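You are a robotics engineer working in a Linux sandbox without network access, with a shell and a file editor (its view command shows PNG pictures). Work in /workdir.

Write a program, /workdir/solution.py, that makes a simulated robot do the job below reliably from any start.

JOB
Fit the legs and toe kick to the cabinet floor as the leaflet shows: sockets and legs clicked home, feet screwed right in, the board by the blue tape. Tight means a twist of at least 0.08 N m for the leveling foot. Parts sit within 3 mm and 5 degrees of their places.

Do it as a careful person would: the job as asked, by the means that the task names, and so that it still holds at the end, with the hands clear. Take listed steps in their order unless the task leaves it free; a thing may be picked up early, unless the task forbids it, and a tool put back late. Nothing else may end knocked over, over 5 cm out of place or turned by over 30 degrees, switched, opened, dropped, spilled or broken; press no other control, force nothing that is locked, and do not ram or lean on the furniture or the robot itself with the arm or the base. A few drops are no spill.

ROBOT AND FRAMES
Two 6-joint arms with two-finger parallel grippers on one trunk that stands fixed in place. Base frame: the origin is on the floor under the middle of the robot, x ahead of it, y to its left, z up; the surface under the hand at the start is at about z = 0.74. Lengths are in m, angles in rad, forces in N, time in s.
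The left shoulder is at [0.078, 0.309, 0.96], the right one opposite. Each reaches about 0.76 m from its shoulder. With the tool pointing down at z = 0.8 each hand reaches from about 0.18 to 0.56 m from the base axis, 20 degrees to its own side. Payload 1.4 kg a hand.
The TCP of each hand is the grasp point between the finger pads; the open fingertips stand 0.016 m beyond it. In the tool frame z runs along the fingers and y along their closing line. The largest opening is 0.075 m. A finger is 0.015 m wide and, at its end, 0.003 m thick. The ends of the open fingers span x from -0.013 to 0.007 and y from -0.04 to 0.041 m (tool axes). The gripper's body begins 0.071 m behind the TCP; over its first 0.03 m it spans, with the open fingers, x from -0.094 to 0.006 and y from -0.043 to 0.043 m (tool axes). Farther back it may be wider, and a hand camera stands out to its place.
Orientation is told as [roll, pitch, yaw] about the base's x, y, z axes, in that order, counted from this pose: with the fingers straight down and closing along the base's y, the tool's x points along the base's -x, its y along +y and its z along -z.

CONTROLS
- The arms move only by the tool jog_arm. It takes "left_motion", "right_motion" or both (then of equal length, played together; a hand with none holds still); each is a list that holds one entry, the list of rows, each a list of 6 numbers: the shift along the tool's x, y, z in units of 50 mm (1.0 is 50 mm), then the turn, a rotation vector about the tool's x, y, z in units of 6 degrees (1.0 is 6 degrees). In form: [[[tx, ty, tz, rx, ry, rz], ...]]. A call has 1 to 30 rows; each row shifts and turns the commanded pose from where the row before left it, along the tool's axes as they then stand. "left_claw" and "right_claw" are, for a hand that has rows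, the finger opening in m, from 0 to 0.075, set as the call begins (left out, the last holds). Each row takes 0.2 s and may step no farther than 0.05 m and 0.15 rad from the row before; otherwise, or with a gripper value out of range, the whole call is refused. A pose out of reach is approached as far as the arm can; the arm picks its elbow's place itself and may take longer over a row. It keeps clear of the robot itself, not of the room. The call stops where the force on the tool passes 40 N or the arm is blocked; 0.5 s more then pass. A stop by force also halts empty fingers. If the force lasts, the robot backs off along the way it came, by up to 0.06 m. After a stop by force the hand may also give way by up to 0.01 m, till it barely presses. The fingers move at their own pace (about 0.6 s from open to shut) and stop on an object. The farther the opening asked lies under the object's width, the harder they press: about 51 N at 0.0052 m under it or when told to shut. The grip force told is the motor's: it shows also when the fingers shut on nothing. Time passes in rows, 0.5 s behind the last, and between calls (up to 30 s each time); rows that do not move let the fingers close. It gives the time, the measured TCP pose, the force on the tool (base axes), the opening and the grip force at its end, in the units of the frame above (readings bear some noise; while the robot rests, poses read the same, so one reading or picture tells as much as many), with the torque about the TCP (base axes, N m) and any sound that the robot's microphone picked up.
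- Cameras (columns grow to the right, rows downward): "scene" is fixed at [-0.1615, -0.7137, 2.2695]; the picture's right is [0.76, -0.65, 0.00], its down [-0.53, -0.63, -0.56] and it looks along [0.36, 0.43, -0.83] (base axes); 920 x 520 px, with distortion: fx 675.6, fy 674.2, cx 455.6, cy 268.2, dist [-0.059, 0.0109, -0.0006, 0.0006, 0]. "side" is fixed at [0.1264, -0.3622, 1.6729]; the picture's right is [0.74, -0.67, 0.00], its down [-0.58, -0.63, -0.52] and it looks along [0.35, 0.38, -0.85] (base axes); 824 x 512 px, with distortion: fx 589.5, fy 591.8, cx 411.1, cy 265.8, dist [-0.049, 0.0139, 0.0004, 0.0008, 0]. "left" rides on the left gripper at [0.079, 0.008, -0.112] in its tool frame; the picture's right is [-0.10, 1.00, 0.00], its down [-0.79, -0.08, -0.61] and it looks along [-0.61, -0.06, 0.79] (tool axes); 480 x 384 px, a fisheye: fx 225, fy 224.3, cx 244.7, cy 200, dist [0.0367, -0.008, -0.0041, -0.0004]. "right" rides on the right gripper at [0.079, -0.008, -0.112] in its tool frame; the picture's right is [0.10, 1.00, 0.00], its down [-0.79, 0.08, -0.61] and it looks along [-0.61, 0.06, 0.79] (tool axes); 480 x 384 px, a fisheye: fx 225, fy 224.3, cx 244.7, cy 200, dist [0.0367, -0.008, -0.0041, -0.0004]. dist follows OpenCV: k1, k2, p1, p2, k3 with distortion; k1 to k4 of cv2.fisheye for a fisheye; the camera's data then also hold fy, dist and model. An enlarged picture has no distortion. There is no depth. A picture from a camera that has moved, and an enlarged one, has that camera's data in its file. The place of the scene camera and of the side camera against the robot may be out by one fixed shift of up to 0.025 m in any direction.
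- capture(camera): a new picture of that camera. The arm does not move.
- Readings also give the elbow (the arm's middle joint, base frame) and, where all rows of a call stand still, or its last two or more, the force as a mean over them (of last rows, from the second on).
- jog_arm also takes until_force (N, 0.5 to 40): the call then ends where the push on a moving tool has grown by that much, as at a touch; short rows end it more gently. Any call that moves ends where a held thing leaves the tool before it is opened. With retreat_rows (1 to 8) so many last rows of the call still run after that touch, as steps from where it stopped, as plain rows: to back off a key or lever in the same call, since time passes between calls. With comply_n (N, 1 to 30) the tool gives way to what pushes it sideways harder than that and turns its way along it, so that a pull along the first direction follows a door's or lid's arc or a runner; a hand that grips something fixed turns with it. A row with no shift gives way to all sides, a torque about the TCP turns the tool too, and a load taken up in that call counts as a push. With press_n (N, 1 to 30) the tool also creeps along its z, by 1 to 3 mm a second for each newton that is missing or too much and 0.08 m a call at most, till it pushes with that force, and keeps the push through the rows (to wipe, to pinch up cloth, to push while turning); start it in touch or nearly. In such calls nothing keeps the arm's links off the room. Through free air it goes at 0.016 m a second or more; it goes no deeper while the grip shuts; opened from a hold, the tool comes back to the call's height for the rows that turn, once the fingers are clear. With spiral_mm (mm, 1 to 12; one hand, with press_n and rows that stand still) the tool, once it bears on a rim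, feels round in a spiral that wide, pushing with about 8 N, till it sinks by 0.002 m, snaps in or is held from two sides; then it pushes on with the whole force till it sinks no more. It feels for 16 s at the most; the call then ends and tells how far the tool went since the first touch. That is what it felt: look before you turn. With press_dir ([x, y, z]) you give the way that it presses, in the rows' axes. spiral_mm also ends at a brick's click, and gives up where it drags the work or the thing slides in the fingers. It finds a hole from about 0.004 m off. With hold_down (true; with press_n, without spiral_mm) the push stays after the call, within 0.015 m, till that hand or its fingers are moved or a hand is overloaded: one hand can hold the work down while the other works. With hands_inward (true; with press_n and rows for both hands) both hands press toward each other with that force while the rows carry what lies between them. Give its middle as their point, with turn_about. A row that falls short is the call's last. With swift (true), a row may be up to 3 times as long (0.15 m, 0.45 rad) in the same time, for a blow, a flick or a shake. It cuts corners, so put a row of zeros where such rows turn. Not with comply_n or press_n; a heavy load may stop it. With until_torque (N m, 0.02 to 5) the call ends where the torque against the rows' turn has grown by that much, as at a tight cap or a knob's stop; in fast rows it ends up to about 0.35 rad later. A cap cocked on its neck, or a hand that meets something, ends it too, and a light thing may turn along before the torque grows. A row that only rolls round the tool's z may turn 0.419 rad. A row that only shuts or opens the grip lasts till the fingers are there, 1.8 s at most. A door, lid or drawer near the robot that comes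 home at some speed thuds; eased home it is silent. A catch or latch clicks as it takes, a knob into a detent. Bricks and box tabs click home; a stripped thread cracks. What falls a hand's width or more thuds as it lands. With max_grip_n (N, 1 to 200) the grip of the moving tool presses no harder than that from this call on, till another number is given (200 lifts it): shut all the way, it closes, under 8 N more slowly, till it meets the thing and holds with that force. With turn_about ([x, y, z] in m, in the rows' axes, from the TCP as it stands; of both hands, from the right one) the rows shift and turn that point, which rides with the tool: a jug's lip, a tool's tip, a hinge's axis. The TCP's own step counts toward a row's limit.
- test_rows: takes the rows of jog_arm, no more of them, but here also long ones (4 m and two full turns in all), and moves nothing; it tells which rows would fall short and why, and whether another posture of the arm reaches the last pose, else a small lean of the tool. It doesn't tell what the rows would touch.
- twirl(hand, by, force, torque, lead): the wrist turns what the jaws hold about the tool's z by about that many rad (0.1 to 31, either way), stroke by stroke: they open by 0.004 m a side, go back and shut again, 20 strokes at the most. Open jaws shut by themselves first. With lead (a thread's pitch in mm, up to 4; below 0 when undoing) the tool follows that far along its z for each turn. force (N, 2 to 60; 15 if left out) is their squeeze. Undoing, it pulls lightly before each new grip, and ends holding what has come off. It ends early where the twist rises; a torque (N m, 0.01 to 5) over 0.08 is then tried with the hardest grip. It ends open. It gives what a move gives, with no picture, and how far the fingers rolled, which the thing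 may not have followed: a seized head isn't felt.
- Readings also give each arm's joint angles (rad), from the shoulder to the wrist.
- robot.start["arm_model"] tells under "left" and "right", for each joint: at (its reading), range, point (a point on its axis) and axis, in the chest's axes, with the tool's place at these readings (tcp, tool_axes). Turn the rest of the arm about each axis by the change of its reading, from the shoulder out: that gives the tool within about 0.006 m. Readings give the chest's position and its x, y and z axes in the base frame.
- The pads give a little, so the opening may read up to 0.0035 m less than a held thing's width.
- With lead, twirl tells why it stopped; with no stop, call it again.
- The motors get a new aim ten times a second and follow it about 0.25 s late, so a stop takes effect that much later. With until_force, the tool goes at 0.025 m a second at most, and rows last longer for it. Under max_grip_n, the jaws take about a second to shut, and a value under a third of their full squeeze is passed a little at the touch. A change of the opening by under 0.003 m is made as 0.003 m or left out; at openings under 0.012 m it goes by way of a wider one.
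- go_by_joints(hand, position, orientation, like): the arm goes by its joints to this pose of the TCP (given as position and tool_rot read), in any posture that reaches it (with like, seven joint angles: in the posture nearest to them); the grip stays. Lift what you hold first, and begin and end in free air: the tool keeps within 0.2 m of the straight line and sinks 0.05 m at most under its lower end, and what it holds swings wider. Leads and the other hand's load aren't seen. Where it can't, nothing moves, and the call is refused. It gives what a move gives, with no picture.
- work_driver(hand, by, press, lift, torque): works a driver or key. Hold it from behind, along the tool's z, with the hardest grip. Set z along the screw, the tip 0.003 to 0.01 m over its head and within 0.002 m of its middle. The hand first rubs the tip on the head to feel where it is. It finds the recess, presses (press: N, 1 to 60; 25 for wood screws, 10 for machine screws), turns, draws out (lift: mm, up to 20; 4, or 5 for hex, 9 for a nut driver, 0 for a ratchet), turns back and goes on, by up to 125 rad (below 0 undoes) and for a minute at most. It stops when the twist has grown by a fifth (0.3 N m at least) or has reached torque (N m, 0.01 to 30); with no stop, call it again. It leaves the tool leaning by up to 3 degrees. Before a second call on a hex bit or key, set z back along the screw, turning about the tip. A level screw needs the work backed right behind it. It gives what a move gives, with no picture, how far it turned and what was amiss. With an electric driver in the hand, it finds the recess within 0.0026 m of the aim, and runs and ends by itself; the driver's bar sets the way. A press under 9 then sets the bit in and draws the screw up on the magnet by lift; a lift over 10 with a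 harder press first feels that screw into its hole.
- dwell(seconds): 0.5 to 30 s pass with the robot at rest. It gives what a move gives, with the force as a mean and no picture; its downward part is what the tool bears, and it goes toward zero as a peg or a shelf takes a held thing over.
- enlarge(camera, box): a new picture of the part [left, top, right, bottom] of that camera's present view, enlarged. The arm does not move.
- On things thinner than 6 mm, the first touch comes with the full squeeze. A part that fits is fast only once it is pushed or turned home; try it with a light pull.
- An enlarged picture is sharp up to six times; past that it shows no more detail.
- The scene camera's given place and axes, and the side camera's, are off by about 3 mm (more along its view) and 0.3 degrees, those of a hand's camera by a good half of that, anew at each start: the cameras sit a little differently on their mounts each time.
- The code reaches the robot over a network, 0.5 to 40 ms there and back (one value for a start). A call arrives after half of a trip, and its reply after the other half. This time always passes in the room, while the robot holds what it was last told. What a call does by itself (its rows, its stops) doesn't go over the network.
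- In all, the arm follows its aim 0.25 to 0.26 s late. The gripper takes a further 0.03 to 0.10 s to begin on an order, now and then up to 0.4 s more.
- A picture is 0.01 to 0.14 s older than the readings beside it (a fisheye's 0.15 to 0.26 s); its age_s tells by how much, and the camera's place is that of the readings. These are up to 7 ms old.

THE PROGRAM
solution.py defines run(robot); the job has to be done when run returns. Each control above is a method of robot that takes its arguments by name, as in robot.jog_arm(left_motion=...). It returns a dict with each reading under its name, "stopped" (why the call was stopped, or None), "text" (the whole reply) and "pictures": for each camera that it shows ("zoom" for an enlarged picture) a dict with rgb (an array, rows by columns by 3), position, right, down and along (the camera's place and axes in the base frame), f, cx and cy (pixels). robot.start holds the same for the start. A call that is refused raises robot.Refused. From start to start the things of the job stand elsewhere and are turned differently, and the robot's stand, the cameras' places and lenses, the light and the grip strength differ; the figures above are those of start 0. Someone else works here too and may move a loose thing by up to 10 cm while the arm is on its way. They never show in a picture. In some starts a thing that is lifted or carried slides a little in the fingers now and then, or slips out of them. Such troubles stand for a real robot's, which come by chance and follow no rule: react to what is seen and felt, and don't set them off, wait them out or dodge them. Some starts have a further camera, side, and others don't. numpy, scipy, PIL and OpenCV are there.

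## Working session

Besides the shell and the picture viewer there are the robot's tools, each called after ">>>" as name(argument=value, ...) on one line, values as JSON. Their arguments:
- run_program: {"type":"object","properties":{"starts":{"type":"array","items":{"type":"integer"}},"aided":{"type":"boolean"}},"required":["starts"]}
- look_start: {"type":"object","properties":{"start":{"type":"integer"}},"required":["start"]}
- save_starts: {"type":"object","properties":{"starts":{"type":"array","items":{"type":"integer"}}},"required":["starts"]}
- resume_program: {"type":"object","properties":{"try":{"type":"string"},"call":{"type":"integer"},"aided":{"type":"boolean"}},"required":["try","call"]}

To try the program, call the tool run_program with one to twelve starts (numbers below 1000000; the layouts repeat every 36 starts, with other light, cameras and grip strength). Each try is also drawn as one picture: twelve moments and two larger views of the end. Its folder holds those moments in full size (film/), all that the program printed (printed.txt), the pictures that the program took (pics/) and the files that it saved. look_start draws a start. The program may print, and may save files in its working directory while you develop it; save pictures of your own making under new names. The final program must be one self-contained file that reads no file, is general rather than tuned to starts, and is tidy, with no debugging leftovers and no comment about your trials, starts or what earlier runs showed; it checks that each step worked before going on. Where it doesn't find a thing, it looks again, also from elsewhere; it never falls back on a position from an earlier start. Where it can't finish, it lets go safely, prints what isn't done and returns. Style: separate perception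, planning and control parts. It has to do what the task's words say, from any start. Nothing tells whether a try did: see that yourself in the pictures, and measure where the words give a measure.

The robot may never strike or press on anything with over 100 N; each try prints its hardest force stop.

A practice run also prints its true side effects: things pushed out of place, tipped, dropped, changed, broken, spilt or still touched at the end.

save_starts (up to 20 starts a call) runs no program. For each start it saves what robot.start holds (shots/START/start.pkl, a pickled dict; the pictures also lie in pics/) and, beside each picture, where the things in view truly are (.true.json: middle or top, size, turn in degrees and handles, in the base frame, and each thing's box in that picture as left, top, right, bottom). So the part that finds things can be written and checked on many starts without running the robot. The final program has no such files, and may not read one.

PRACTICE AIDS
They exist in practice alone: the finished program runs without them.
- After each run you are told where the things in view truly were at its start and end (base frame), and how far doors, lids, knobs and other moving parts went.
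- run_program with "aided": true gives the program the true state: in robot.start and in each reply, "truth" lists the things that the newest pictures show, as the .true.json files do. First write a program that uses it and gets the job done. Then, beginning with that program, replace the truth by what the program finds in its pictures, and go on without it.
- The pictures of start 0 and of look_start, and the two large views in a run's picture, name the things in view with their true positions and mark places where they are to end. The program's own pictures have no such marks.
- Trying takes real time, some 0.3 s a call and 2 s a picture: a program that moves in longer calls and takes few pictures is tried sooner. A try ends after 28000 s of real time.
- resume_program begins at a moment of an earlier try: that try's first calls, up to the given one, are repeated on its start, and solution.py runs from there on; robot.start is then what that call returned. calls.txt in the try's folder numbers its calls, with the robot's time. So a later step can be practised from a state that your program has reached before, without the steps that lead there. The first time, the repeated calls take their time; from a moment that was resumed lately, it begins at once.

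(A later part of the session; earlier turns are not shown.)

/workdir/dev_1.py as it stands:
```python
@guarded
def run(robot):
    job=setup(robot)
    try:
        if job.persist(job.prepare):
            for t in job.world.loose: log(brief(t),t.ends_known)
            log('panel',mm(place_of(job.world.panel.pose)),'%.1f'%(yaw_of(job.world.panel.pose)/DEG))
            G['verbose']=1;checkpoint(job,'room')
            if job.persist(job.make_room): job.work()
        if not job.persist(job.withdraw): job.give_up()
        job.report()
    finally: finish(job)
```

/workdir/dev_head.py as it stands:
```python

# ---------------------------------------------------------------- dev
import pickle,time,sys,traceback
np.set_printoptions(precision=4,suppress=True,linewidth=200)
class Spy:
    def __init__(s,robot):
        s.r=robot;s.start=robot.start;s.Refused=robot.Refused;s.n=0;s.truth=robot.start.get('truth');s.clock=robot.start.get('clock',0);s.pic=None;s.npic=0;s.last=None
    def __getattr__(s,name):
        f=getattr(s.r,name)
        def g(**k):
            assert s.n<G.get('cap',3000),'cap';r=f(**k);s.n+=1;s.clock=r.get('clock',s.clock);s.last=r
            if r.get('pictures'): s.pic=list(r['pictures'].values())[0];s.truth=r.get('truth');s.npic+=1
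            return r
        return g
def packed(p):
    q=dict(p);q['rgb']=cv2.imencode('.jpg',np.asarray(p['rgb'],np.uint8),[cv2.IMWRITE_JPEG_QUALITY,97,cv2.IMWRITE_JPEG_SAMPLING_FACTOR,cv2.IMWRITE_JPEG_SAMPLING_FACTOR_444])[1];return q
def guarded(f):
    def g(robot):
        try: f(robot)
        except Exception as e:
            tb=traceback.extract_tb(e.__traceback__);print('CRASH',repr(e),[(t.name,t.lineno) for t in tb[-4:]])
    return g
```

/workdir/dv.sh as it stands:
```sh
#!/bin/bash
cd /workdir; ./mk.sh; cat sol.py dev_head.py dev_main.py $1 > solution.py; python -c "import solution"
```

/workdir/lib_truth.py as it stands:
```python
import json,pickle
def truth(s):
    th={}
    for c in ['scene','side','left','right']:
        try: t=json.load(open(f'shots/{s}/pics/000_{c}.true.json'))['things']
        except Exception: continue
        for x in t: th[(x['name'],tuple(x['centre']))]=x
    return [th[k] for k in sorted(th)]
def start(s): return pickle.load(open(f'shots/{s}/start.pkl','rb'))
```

```bash
cd /workdir; pgrep -af mock.py; cat m1.txt | cut -c1-200; for r in runs/0[56]*_start*; do n=${r##*start}; n=${n%%_*}; l=$((n%36)); if [ $l = 7 -o $l = 17 ]; then echo "== $r"; grep -h "square_clips\|gauge_left_board\|PRINT" $r/log.txt | tail -22 | cut -c1-150; fi; done | tail -90
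```

```text
26777 timeout 400 python mock.py [3,9,7] 0 100
3 fit 15 n596 t1313 Bl x-30 p20 sk8 ln0 Bsqlr 115s
9 fit 15 n568 t1235 Bl x-0 p20 sk8 ln0 Bsqlr 92s
 412  841.5 PRINT Setback: the left arm fell short of its goal.
1118 1925.0 PRINT Setback: the clip does not come round to its place.
1180 2010.2 PRINT Setback: the clip does not come round to its place.
1242 2095.6 PRINT Setback: the clip does not come round to its place.
1304 2181.2 PRINT Setback: the clip does not come round to its place.
1366 2266.9 PRINT Setback: the clip does not come round to its place.
1428 2352.2 PRINT Setback: the clip does not come round to its place.
1493 2439.6 PRINT Setback: the clip does not come round to its place.
1555 2525.5 PRINT Setback: the clip does not come round to its place.
1563 2542.8 PRINT Not done: the foot at the left tape-side hole.
1563 2542.8 PRINT Not done: the foot at the left plain hole.
1563 2542.8 PRINT Not done: the board.
== runs/058_start125
 312  461.6 PRINT Setback: the leg did not come up with the hand.
 396  605.5 PRINT Setback: the left arm did not get through (stopped in row 16 (left hand): the held thing left the tool; the commanded pose is now th
 651 1008.8 PRINT Setback: the clip does not come round to its place.
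 716 1093.7 PRINT Setback: the clip does not come round to its place.
 778 1176.0 PRINT Setback: the clip does not come round to its place.
 843 1260.5 PRINT Setback: the clip does not come round to its place.
 905 1343.2 PRINT Setback: the clip does not come round to its place.
 967 1425.9 PRINT Setback: the clip does not come round to its place.
1029 1508.5 PRINT Setback: the clip does not come round to its place.
1094 1594.6 PRINT Setback: the clip does not come round to its place.
1102 1611.3 PRINT Not done: the foot at the right tape-side hole.
1102 1611.3 PRINT Not done: the foot at the left tape-side hole.
1102 1611.3 PRINT Not done: the foot at the right plain hole.
1102 1611.3 PRINT Not done: the foot at the left plain hole.
1102 1611.3 PRINT Not done: the board.
== runs/063_start187
2250 3733.3 square_clips
2265 3766.2 square_clips
2288 3806.2     gauge_left_board > [1.0 3.1 -0.7][-3.8 -0.0 -0.0] T:board[-0.0 118.8 52.0] t5 y0
2288 3806.2 square_clips
2303 3840.6 square_clips
2326 3880.7     gauge_left_board > [1.3 3.9 -1.3][-5.1 -0.0 -0.0] T:board[0.7 119.5 52.0] t6 y0
2326 3880.7 square_clips
2341 3917.2 square_clips
2364 3957.4     gauge_left_board > [0.6 4.3 -1.4][-5.8 -0.0 -0.0] T:board[-0.0 120.2 52.0] t7 y0
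2364 3957.4 PRINT Setback: the board leans in its clips.
2391 4000.6     gauge_left_board > [0.6 4.3 -1.3][-5.8 -0.0 -0.0] T:board[-0.0 120.2 52.0] t7 y0
2391 4000.6 square_clips
2406 4034.0 square_clips
2429 4073.9     gauge_left_board > [0.8 4.4 -1.1][-5.7 -0.1 -0.0] T:board[-0.0 120.2 52.0] t6 y0
2429 4073.9 square_clips
2444 4109.8 square_clips
2468 4150.5     gauge_left_board > [1.1 3.5 -1.0][-4.3 -0.0 -0.0] T:board[-0.0 118.8 52.0] t5 y0
2468 4150.5 square_clips
2483 4184.7 square_clips
2507 4225.3     gauge_left_board > [1.1 3.7 -1.0][-4.5 -0.0 -0.0] T:board[-0.0 118.8 52.0] t5 y0
2507 4225.3 PRINT Setback: the board leans in its clips.
2514 4238.7 PRINT Not done: the board.
== runs/063_start197
 318  462.8 PRINT Setback: the leg did not go right home.
 329  480.0 PRINT Setback: a leg is not where it was.
 434  700.8 PRINT Setback: a leg is not where it was.
 515  832.6 PRINT Setback: a leg is not where it was.
 708 1160.7 PRINT Setback: the leg in the hand can't be made out.
1239 1876.9 PRINT Setback: the foot did not go right home.
1247 1887.6 PRINT Setback: a foot is not where it was.
1422 2169.2 PRINT Setback: the foot did not come up with the hand.
1442 2191.3 PRINT Setback: a foot is not where it was.
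1461 2215.5 PRINT Setback: a foot is not where it was.
1480 2239.7 PRINT Setback: a foot is not where it was.
1505 2271.5 PRINT Setback: the foot did not come up with the hand.
1592 2361.3 PRINT Setback: a foot is not where it was.
1617 2390.5 PRINT Setback: a foot is not where it was.
1644 2420.4 PRINT Setback: a foot is not where it was.
1649 2428.9 PRINT Not done: the foot at the right plain hole.
1649 2428.9 PRINT Not done: the board.
== runs/064_start223
 215  340.9 PRINT Setback: the clip did not come up with the hand.
 367  630.3 PRINT Setback: a leg is not where it was.
 389  676.9 PRINT Setback: the socket that is to take the leg is not where it should be.
 456  776.8 PRINT Setback: the left arm did not get through (stopped in row 4 (left hand): the held thing left the tool; the commanded pose is now the
 542  943.3 PRINT Setback: the left arm did not get through (stopped in row 6 (left hand): the held thing left the tool; the commanded pose is now the
 572  980.5 PRINT Setback: a leg is not where it was.
 652 1105.5 PRINT Setback: a leg is not where it was.
 757 1286.8 PRINT Setback: no leg is at hand.
 833 1404.7 PRINT Setback: a leg is not where it was.
 948 1637.5 PRINT Setback: no leg is at hand.
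1027 1774.3 PRINT Setback: a leg is not where it was.
1133 1999.3 PRINT Setback: no leg is at hand.
1196 2093.2 PRINT Setback: a leg is not where it was.
1287 2232.9 PRINT Setback: a leg is out of reach.
1292 2259.9 PRINT Not done: the leg at the left plain hole.
1292 2259.9 PRINT Not done: the foot at the right tape-side hole.
1292 2259.9 PRINT Not done: the foot at the right plain hole.
1292 2259.9 PRINT Not done: the foot at the left tape-side hole.
1292 2259.9 PRINT Not done: the foot at the left plain hole.
1292 2259.9 PRINT Not done: the board.
```

```bash
cd /workdir; cat m1.txt | cut -c1-200; ls -d src_bak*; for d in $(ls -d src_bak* | sort -V); do echo "== $d $(date -r $d/f_fit.py +%H:%M 2>/dev/null)"; sed -n '/def insert_board/,/- screwing/p' $d/f_fit.py 2>/dev/null | grep -A1 "def " | grep '"""' | cut -c1-170; done | awk '!s[$0]++'; grep -n "square_clips\|gauge_left_board\|stand_board" runs/063_start187/log.txt | head -60 | cut -c1-140
```

```text
3 fit 15 n596 t1313 Bl x-30 p20 sk8 ln0 Bsqlr 115s
9 fit 15 n568 t1235 Bl x-0 p20 sk8 ln0 Bsqlr 92s
7 fit 15 n611 t1319 RAKE-clipl48/55 RAKE-clipl40/35 Bl x1 p0 sk0 ln0 Bsql Bsql 127s
src_bak1
src_bak10
src_bak11
src_bak12
src_bak13
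src_bak14
src_bak15
src_bak16
src_bak17
src_bak18
src_bak2
src_bak3
src_bak4
src_bak5
src_bak6
src_bak7
src_bak8
src_bak9
== src_bak1 12:55
        """Slide the board down into both channels; lean is its pose against its home on the way in."""
== src_bak2 14:28
== src_bak3 16:00
== src_bak4 16:10
== src_bak5 18:19
        """Slide the board down into both channels and centre it; it arrives with its foot swung away from the legs."""
== src_bak6 19:14
== src_bak7 20:13
== src_bak8 20:24
        """Slide the board down into both channels; it arrives with its foot swung away from the legs."""
        """Centre the board in its channels and stand it on their floors.
== src_bak9 21:37
        """Stand the board up and let go of it; grip it again for as long as it then leans."""
== src_bak10 22:52
== src_bak11 23:28
        """With a hand at each, stroke both rings down onto their flanges while pushing them out against their sockets."""
== src_bak12 01:26
        """Stand the board on the floors of its channels, so far along from their middle.
        """Stroke the clips' rings down onto their flanges while pushing them out against their sockets."""
        """Stand the board in the middle of its channels and let go of it; grip it again for as long as it is off the middle."""
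        """Square the clips under the board for as long as it leans in them."""
== src_bak13 02:15
== src_bak14 02:58
== src_bak15 09:51
        """Stand the board on the floors of its channels, against their inner walls and so far along from their middle."""
        """Stroke the clips' rings down onto their flanges while pushing them out against their sockets, and ease off.
== src_bak16 10:19
        """Square the clips under the board for as long as it leans in them; returns whether it then stands in its place."""
== src_bak17 13:30
== src_bak18 18:16
1330:1385 2127.0     gauge_left_board > [0.6 3.9 -0.9][-5.4 0.0 -0.0] T:board[-0.0 118.8 52.0] t6 y0
1338:1398 2153.9     gauge_left_board > [1.0 4.0 -1.2][-5.0 -0.0 -0.0] T:board[-0.7 119.5 52.0] t6 y0
1339:1398 2153.9 square_clips
1348:1413 2188.6 square_clips
1364:1436 2228.6     gauge_left_board > [1.1 3.2 -0.9][-3.7 -0.0 -0.0] T:board[-0.0 118.8 52.0] t4 y0
1365:1436 2228.6 square_clips
1374:1450 2259.7 square_clips
1390:1474 2300.4     gauge_left_board > [1.3 2.5 -0.9][-2.8 -0.0 -0.1] T:board[0.7 118.1 52.0] t3 y0
1391:1474 2300.4 square_clips
1400:1489 2335.2 square_clips
1416:1513 2376.0     gauge_left_board > [1.6 4.4 -1.1][-5.7 -0.1 -0.0] T:board[0.7 119.5 52.0] t6 y0
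1440:1540 2418.8     gauge_left_board > [1.7 4.3 -1.1][-5.6 -0.1 -0.0] T:board[0.7 119.5 52.0] t6 y0
1441:1540 2418.8 square_clips
1450:1555 2451.3 square_clips
1466:1578 2491.6     gauge_left_board > [1.6 3.1 -1.2][-4.1 0.0 -0.1] T:board[0.7 118.1 52.0] t5 y0
1467:1578 2491.6 square_clips
1476:1593 2525.3 square_clips
1492:1617 2565.9     gauge_left_board > [1.8 3.1 -0.9][-3.6 -0.0 -0.1] T:board[0.7 118.1 52.0] t4 y0
1493:1617 2565.9 square_clips
1502:1632 2600.6 square_clips
1518:1656 2641.2     gauge_left_board > [2.2 4.4 -1.3][-5.8 -0.0 -0.0] T:board[1.4 120.2 52.0] t6 y1
1542:1683 2684.2     gauge_left_board > [2.2 4.3 -1.3][-5.8 -0.0 0.0] T:board[1.4 120.2 52.0] t6 y1
1543:1683 2684.2 square_clips
1552:1698 2716.9 square_clips
1568:1721 2756.8     gauge_left_board > [2.1 4.1 -1.1][-5.4 -0.1 -0.0] T:board[0.7 119.5 52.0] t6 y0
1569:1721 2756.8 square_clips
1578:1735 2787.7 square_clips
1594:1759 2828.6     gauge_left_board > [2.3 3.6 -1.0][-4.6 0.0 -0.0] T:board[1.4 118.8 52.0] t5 y1
1595:1759 2828.6 square_clips
1604:1773 2860.0 square_clips
1620:1796 2900.1     gauge_left_board > [2.3 3.4 -0.9][-4.1 -0.0 -0.0] T:board[1.4 118.8 52.0] t5 y0
1644:1823 2943.3     gauge_left_board > [2.3 3.3 -0.9][-4.1 -0.1 -0.0] T:board[1.4 118.8 52.0] t5 y0
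1645:1823 2943.3 square_clips
1654:1838 2976.3 square_clips
1670:1862 3017.1     gauge_left_board > [2.4 4.2 -1.1][-5.4 -0.1 0.0] T:board[1.4 120.2 52.0] t6 y0
1671:1862 3017.1 square_clips
1680:1876 3048.8 square_clips
1696:1900 3089.8     gauge_left_board > [2.6 3.6 -1.0][-4.4 -0.0 -0.0] T:board[1.4 118.8 52.0] t5 y0
1697:1900 3089.8 square_clips
1706:1915 3123.2 square_clips
1722:1939 3164.1     gauge_left_board > [2.6 3.4 -1.0][-4.1 -0.0 -0.0] T:board[1.4 118.8 52.0] t5 y0
1746:1966 3207.3     gauge_left_board > [2.7 3.4 -1.0][-4.2 -0.0 -0.0] T:board[1.4 118.8 52.0] t5 y0
1747:1966 3207.3 square_clips
1756:1981 3240.4 square_clips
1772:2004 3280.5     gauge_left_board > [2.8 3.4 -1.2][-4.2 0.0 -0.1] T:board[1.4 118.8 52.0] t5 y0
1773:2004 3280.5 square_clips
1782:2019 3312.9 square_clips
1798:2042 3353.0     gauge_left_board > [2.7 3.1 -0.9][-3.9 0.0 -0.0] T:board[1.4 118.8 52.0] t5 y0
1799:2042 3353.0 square_clips
1808:2057 3386.9 square_clips
1824:2081 3427.8     gauge_left_board > [2.5 3.3 -1.2][-4.2 0.0 -0.1] T:board[1.4 118.8 52.0] t5 y0
1848:2108 3470.9     gauge_left_board > [2.6 3.3 -1.2][-4.2 0.0 -0.1] T:board[1.4 118.8 52.0] t5 y0
1849:2108 3470.9 square_clips
1858:2123 3504.3 square_clips
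1874:2147 3544.9     gauge_left_board > [2.3 4.2 -1.3][-5.5 -0.0 -0.0] T:board[1.4 120.2 52.0] t6 y0
1875:2147 3544.9 square_clips
1884:2162 3577.3 square_clips
1900:2185 3617.7     gauge_left_board > [2.4 3.5 -1.2][-4.5 0.0 -0.1] T:board[1.4 118.8 52.0] t5 y0
1901:2185 3617.7 square_clips
1910:2199 3649.3 square_clips
```

```bash
cd /workdir; for d in src_bak8 src_bak10 src_bak12; do echo "=========== $d"; sed -n '/def insert_board/,/- screwing/p' $d/f_fit.py | sed -n '14,75p' | grep -v '^$' | cut -c1-150; done
```

```text
=========== src_bak8
    def stand_board(self, nudge, watcher, tilt, back, push):
        """Centre the board in its channels and stand it on their floors.
        A clip has play on its socket, and tips over under the board unless its ring has been drawn out against the socket.
        """
        arm = nudge.arm
        arm.steer(shift(0, 0, 3 * MM) @ arm.pose, step=2 * MM)
        home = self.scout.gauge_held_board(arm, watcher)
        nudge.to(home @ shift(0, 0, 2.5 * MM))
        nudge.to(home @ shift(0, 1.6 * MM, 2.5 * MM), 2.5 * home[:3, 1])
        nudge.rest()
        drawn = inverse(home) @ arm.pose @ arm.load.seat
        goal = home @ shift(0, drawn[1, 3] - back * MM, 0) @ turn("z", yaw_of(drawn)) @ turn("x", -tilt * DEG)
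        for height in (2 * MM, 1 * MM):
            nudge.to(shift(0, 0, height) @ goal)
        nudge.to(shift(0, 0, -0.5 * MM) @ goal, -push * UP)
        nudge.rest(-3 * UP)
    def leave_board(self, nudge, watcher):
        pass
    # ---------------------------------------------------------------- screwing
=========== src_bak10
        self.leave_board(nudge, watcher)
    def stand_board(self, nudge, watcher, far=1.6, pull=2.5, last=0.5, tilt=0.0):
        """Centre the board in its channels and stand it on their floors.
        A clip has play on its socket, and tips over under the board unless its ring has been drawn out against the socket.
        """
        arm = nudge.arm
        arm.steer(shift(0, 0, 3 * MM) @ arm.pose, step=2 * MM)
        home = self.scout.gauge_held_board(arm, watcher)
        _, aside, height = apply(inverse(home) @ arm.load.thing.pose, TIPS[BOARD]).T
        if np.abs(aside).max() > 6 * MM or height.max() > 10 * MM:
            raise Setback("the board is not in its channels")
        outward, home = home[:3, 1], home @ turn("x", -tilt * DEG)
        nudge.to(home @ shift(0, 0, 2.5 * MM))
        for height, down in ((2.5, 0), (1, 0), (-1, 6)):
            nudge.to(home @ shift(0, far * MM, height * MM), pull * outward - down * UP)
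        nudge.rest(last * outward - BOARD_WEIGHT * UP)
    def regrip_board(self, arm, load):
        arm.steer(self.world.home(BOARD, None) @ inverse(load.seat), step=2 * MM)
        arm.grip(18)
        arm.grip()
        arm.load = load
        self.check_hold(arm)
    def leave_board(self, nudge, watcher):
        """Stand the board up and let go of it; grip it again for as long as it then leans."""
        arm, load = nudge.arm, nudge.arm.load
        for count in range(8):
            if count:
                self.regrip_board(arm, load)
            self.stand_board(nudge, watcher)
            arm.play([], claw=LEAVING_OPENING, rest=10)
            arm.load = None
            if self.scout.board_is_home(load.thing, [watcher, arm]):
                break
        self.world.loose.append(load.thing)
        arm.steer(self.over(arm, arm.pose, load.thing), step=6 * MM)
        if not self.scout.board_is_home(load.thing, [watcher, arm]):
            raise Setback("the board does not stand straight in its clips")
        self.world.fitted[BOARD, None] = self.world.loose.pop()
    # ---------------------------------------------------------------- screwing
=========== src_bak12
        self.leave_board(nudge, watcher)
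    def stand_board(self, nudge, watcher, along):
        """Stand the board on the floors of its channels, so far along from their middle.
        A clip has play on its socket, and tips over under the board unless its ring has been drawn out against the socket.
        """
        arm = nudge.arm
        arm.steer(shift(0, 0, 3 * MM) @ arm.pose, step=2 * MM)
        home = self.scout.gauge_held_board(arm, watcher)
        _, aside, height = apply(inverse(home) @ arm.load.thing.pose, TIPS[BOARD]).T
        if np.abs(aside).max() > 6 * MM or height.max() > 10 * MM:
            raise Setback("the board is not in its channels")
        outward, home = home[:3, 1], home @ shift(along, 0, 0) @ turn("x", -1 * DEG)
        nudge.to(home @ shift(0, 0, 2.5 * MM))
        for height, down in ((2.5, 0), (1, 0), (-1, 6)):
            nudge.to(home @ shift(0, 1.6 * MM, height * MM), 2.5 * outward - down * UP)
        nudge.rest(-BOARD_WEIGHT * UP)
    def square_clips(self, touches, push):
        """Stroke the clips' rings down onto their flanges while pushing them out against their sockets."""
        places = {}
        for (arm, hole), touch in touches.items():
            over = self.world.home(CLIP, hole) @ shift(0, -15 * MM, 12 * MM) @ touch
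            self.scout.go(arm, arm.linkage.read_joints(over), 0.0, alone=len(touches) == 1)
            for back in (8 * MM, 5 * MM):
                self.scout.sight_panel(arm, arm.view())
                arm.steer(self.world.home(CLIP, hole) @ shift(0, -back, 0) @ touch, 5 * MM, DIP)
            arm.tare()
            places[arm] = self.world.home(CLIP, hole) @ touch
        outward = self.world.panel.pose[:3, 1]
        for depths, down in (([0, 0], 0), (np.linspace(0, 5.6, 6), 0.5), (np.linspace(5.6, 8, 3), 0.5)):
            for arm, place in places.items():
                poses = shift(0, 0, -np.array(depths) * MM) @ place
                arm.bear(poses, [push * (outward - down * UP)] * len(poses), FINGERTIP, [arm.lag] * len(poses))
        for arm in places:
            poses = [shift(*-back * MM * outward - 1 * MM * UP) @ arm.pose for back in (3, 6, 10, 15)]
            arm.bear(poses, np.zeros((len(poses), 3)), FINGERTIP, [arm.lag] * len(poses))
        for arm in places:
            arm.steer(self.planner.above(arm, shift(*-8 * MM * outward) @ arm.pose, 20 * MM), step=6 * MM)
    def regrip_board(self, arm, load):
        arm.steer(self.world.home(BOARD, None) @ inverse(load.seat), step=2 * MM)
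        arm.grip(18)
        arm.grip()
        self.world.loose.remove(load.thing)
        arm.load = load
        self.check_hold(arm)
    def leave_board(self, nudge, watcher):
        """Stand the board in the middle of its channels and let go of it; grip it again for as long as it is off the middle."""
        arm, load, along = nudge.arm, nudge.arm.load, 0.0
        for count in range(5):
            if count:
                self.regrip_board(arm, load)
            self.stand_board(nudge, watcher, along)
            arm.play([], claw=LEAVING_OPENING, rest=10)
            arm.load = None
            self.world.loose.append(load.thing)
            miss = self.scout.gauge_left_board(load.thing, [watcher, arm])
            if miss is None or abs(miss[0]) < (1.0 + 0.2 * count) * MM:
                break
```

```bash
cd /workdir; cp -r src src_bak19; ./dv.sh dev_1.py; python -c "import ast;ast.parse(open('solution.py').read())"; awk 'length>140' sol.py; grep -n "RESUME\|flex" solution.py | head -5
```

```text
3152:        if G.get('flex') and force>=10:
3155:            G.setdefault('FLEX',[]).append((s.arm.side,s.arm.linkage.errors.copy(),s.arm.joints,true,s.arm.force,s.arm.torque,force,x.match,s.point));pickle.dump(G['FLEX'],open('flex.pkl','wb'))
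```

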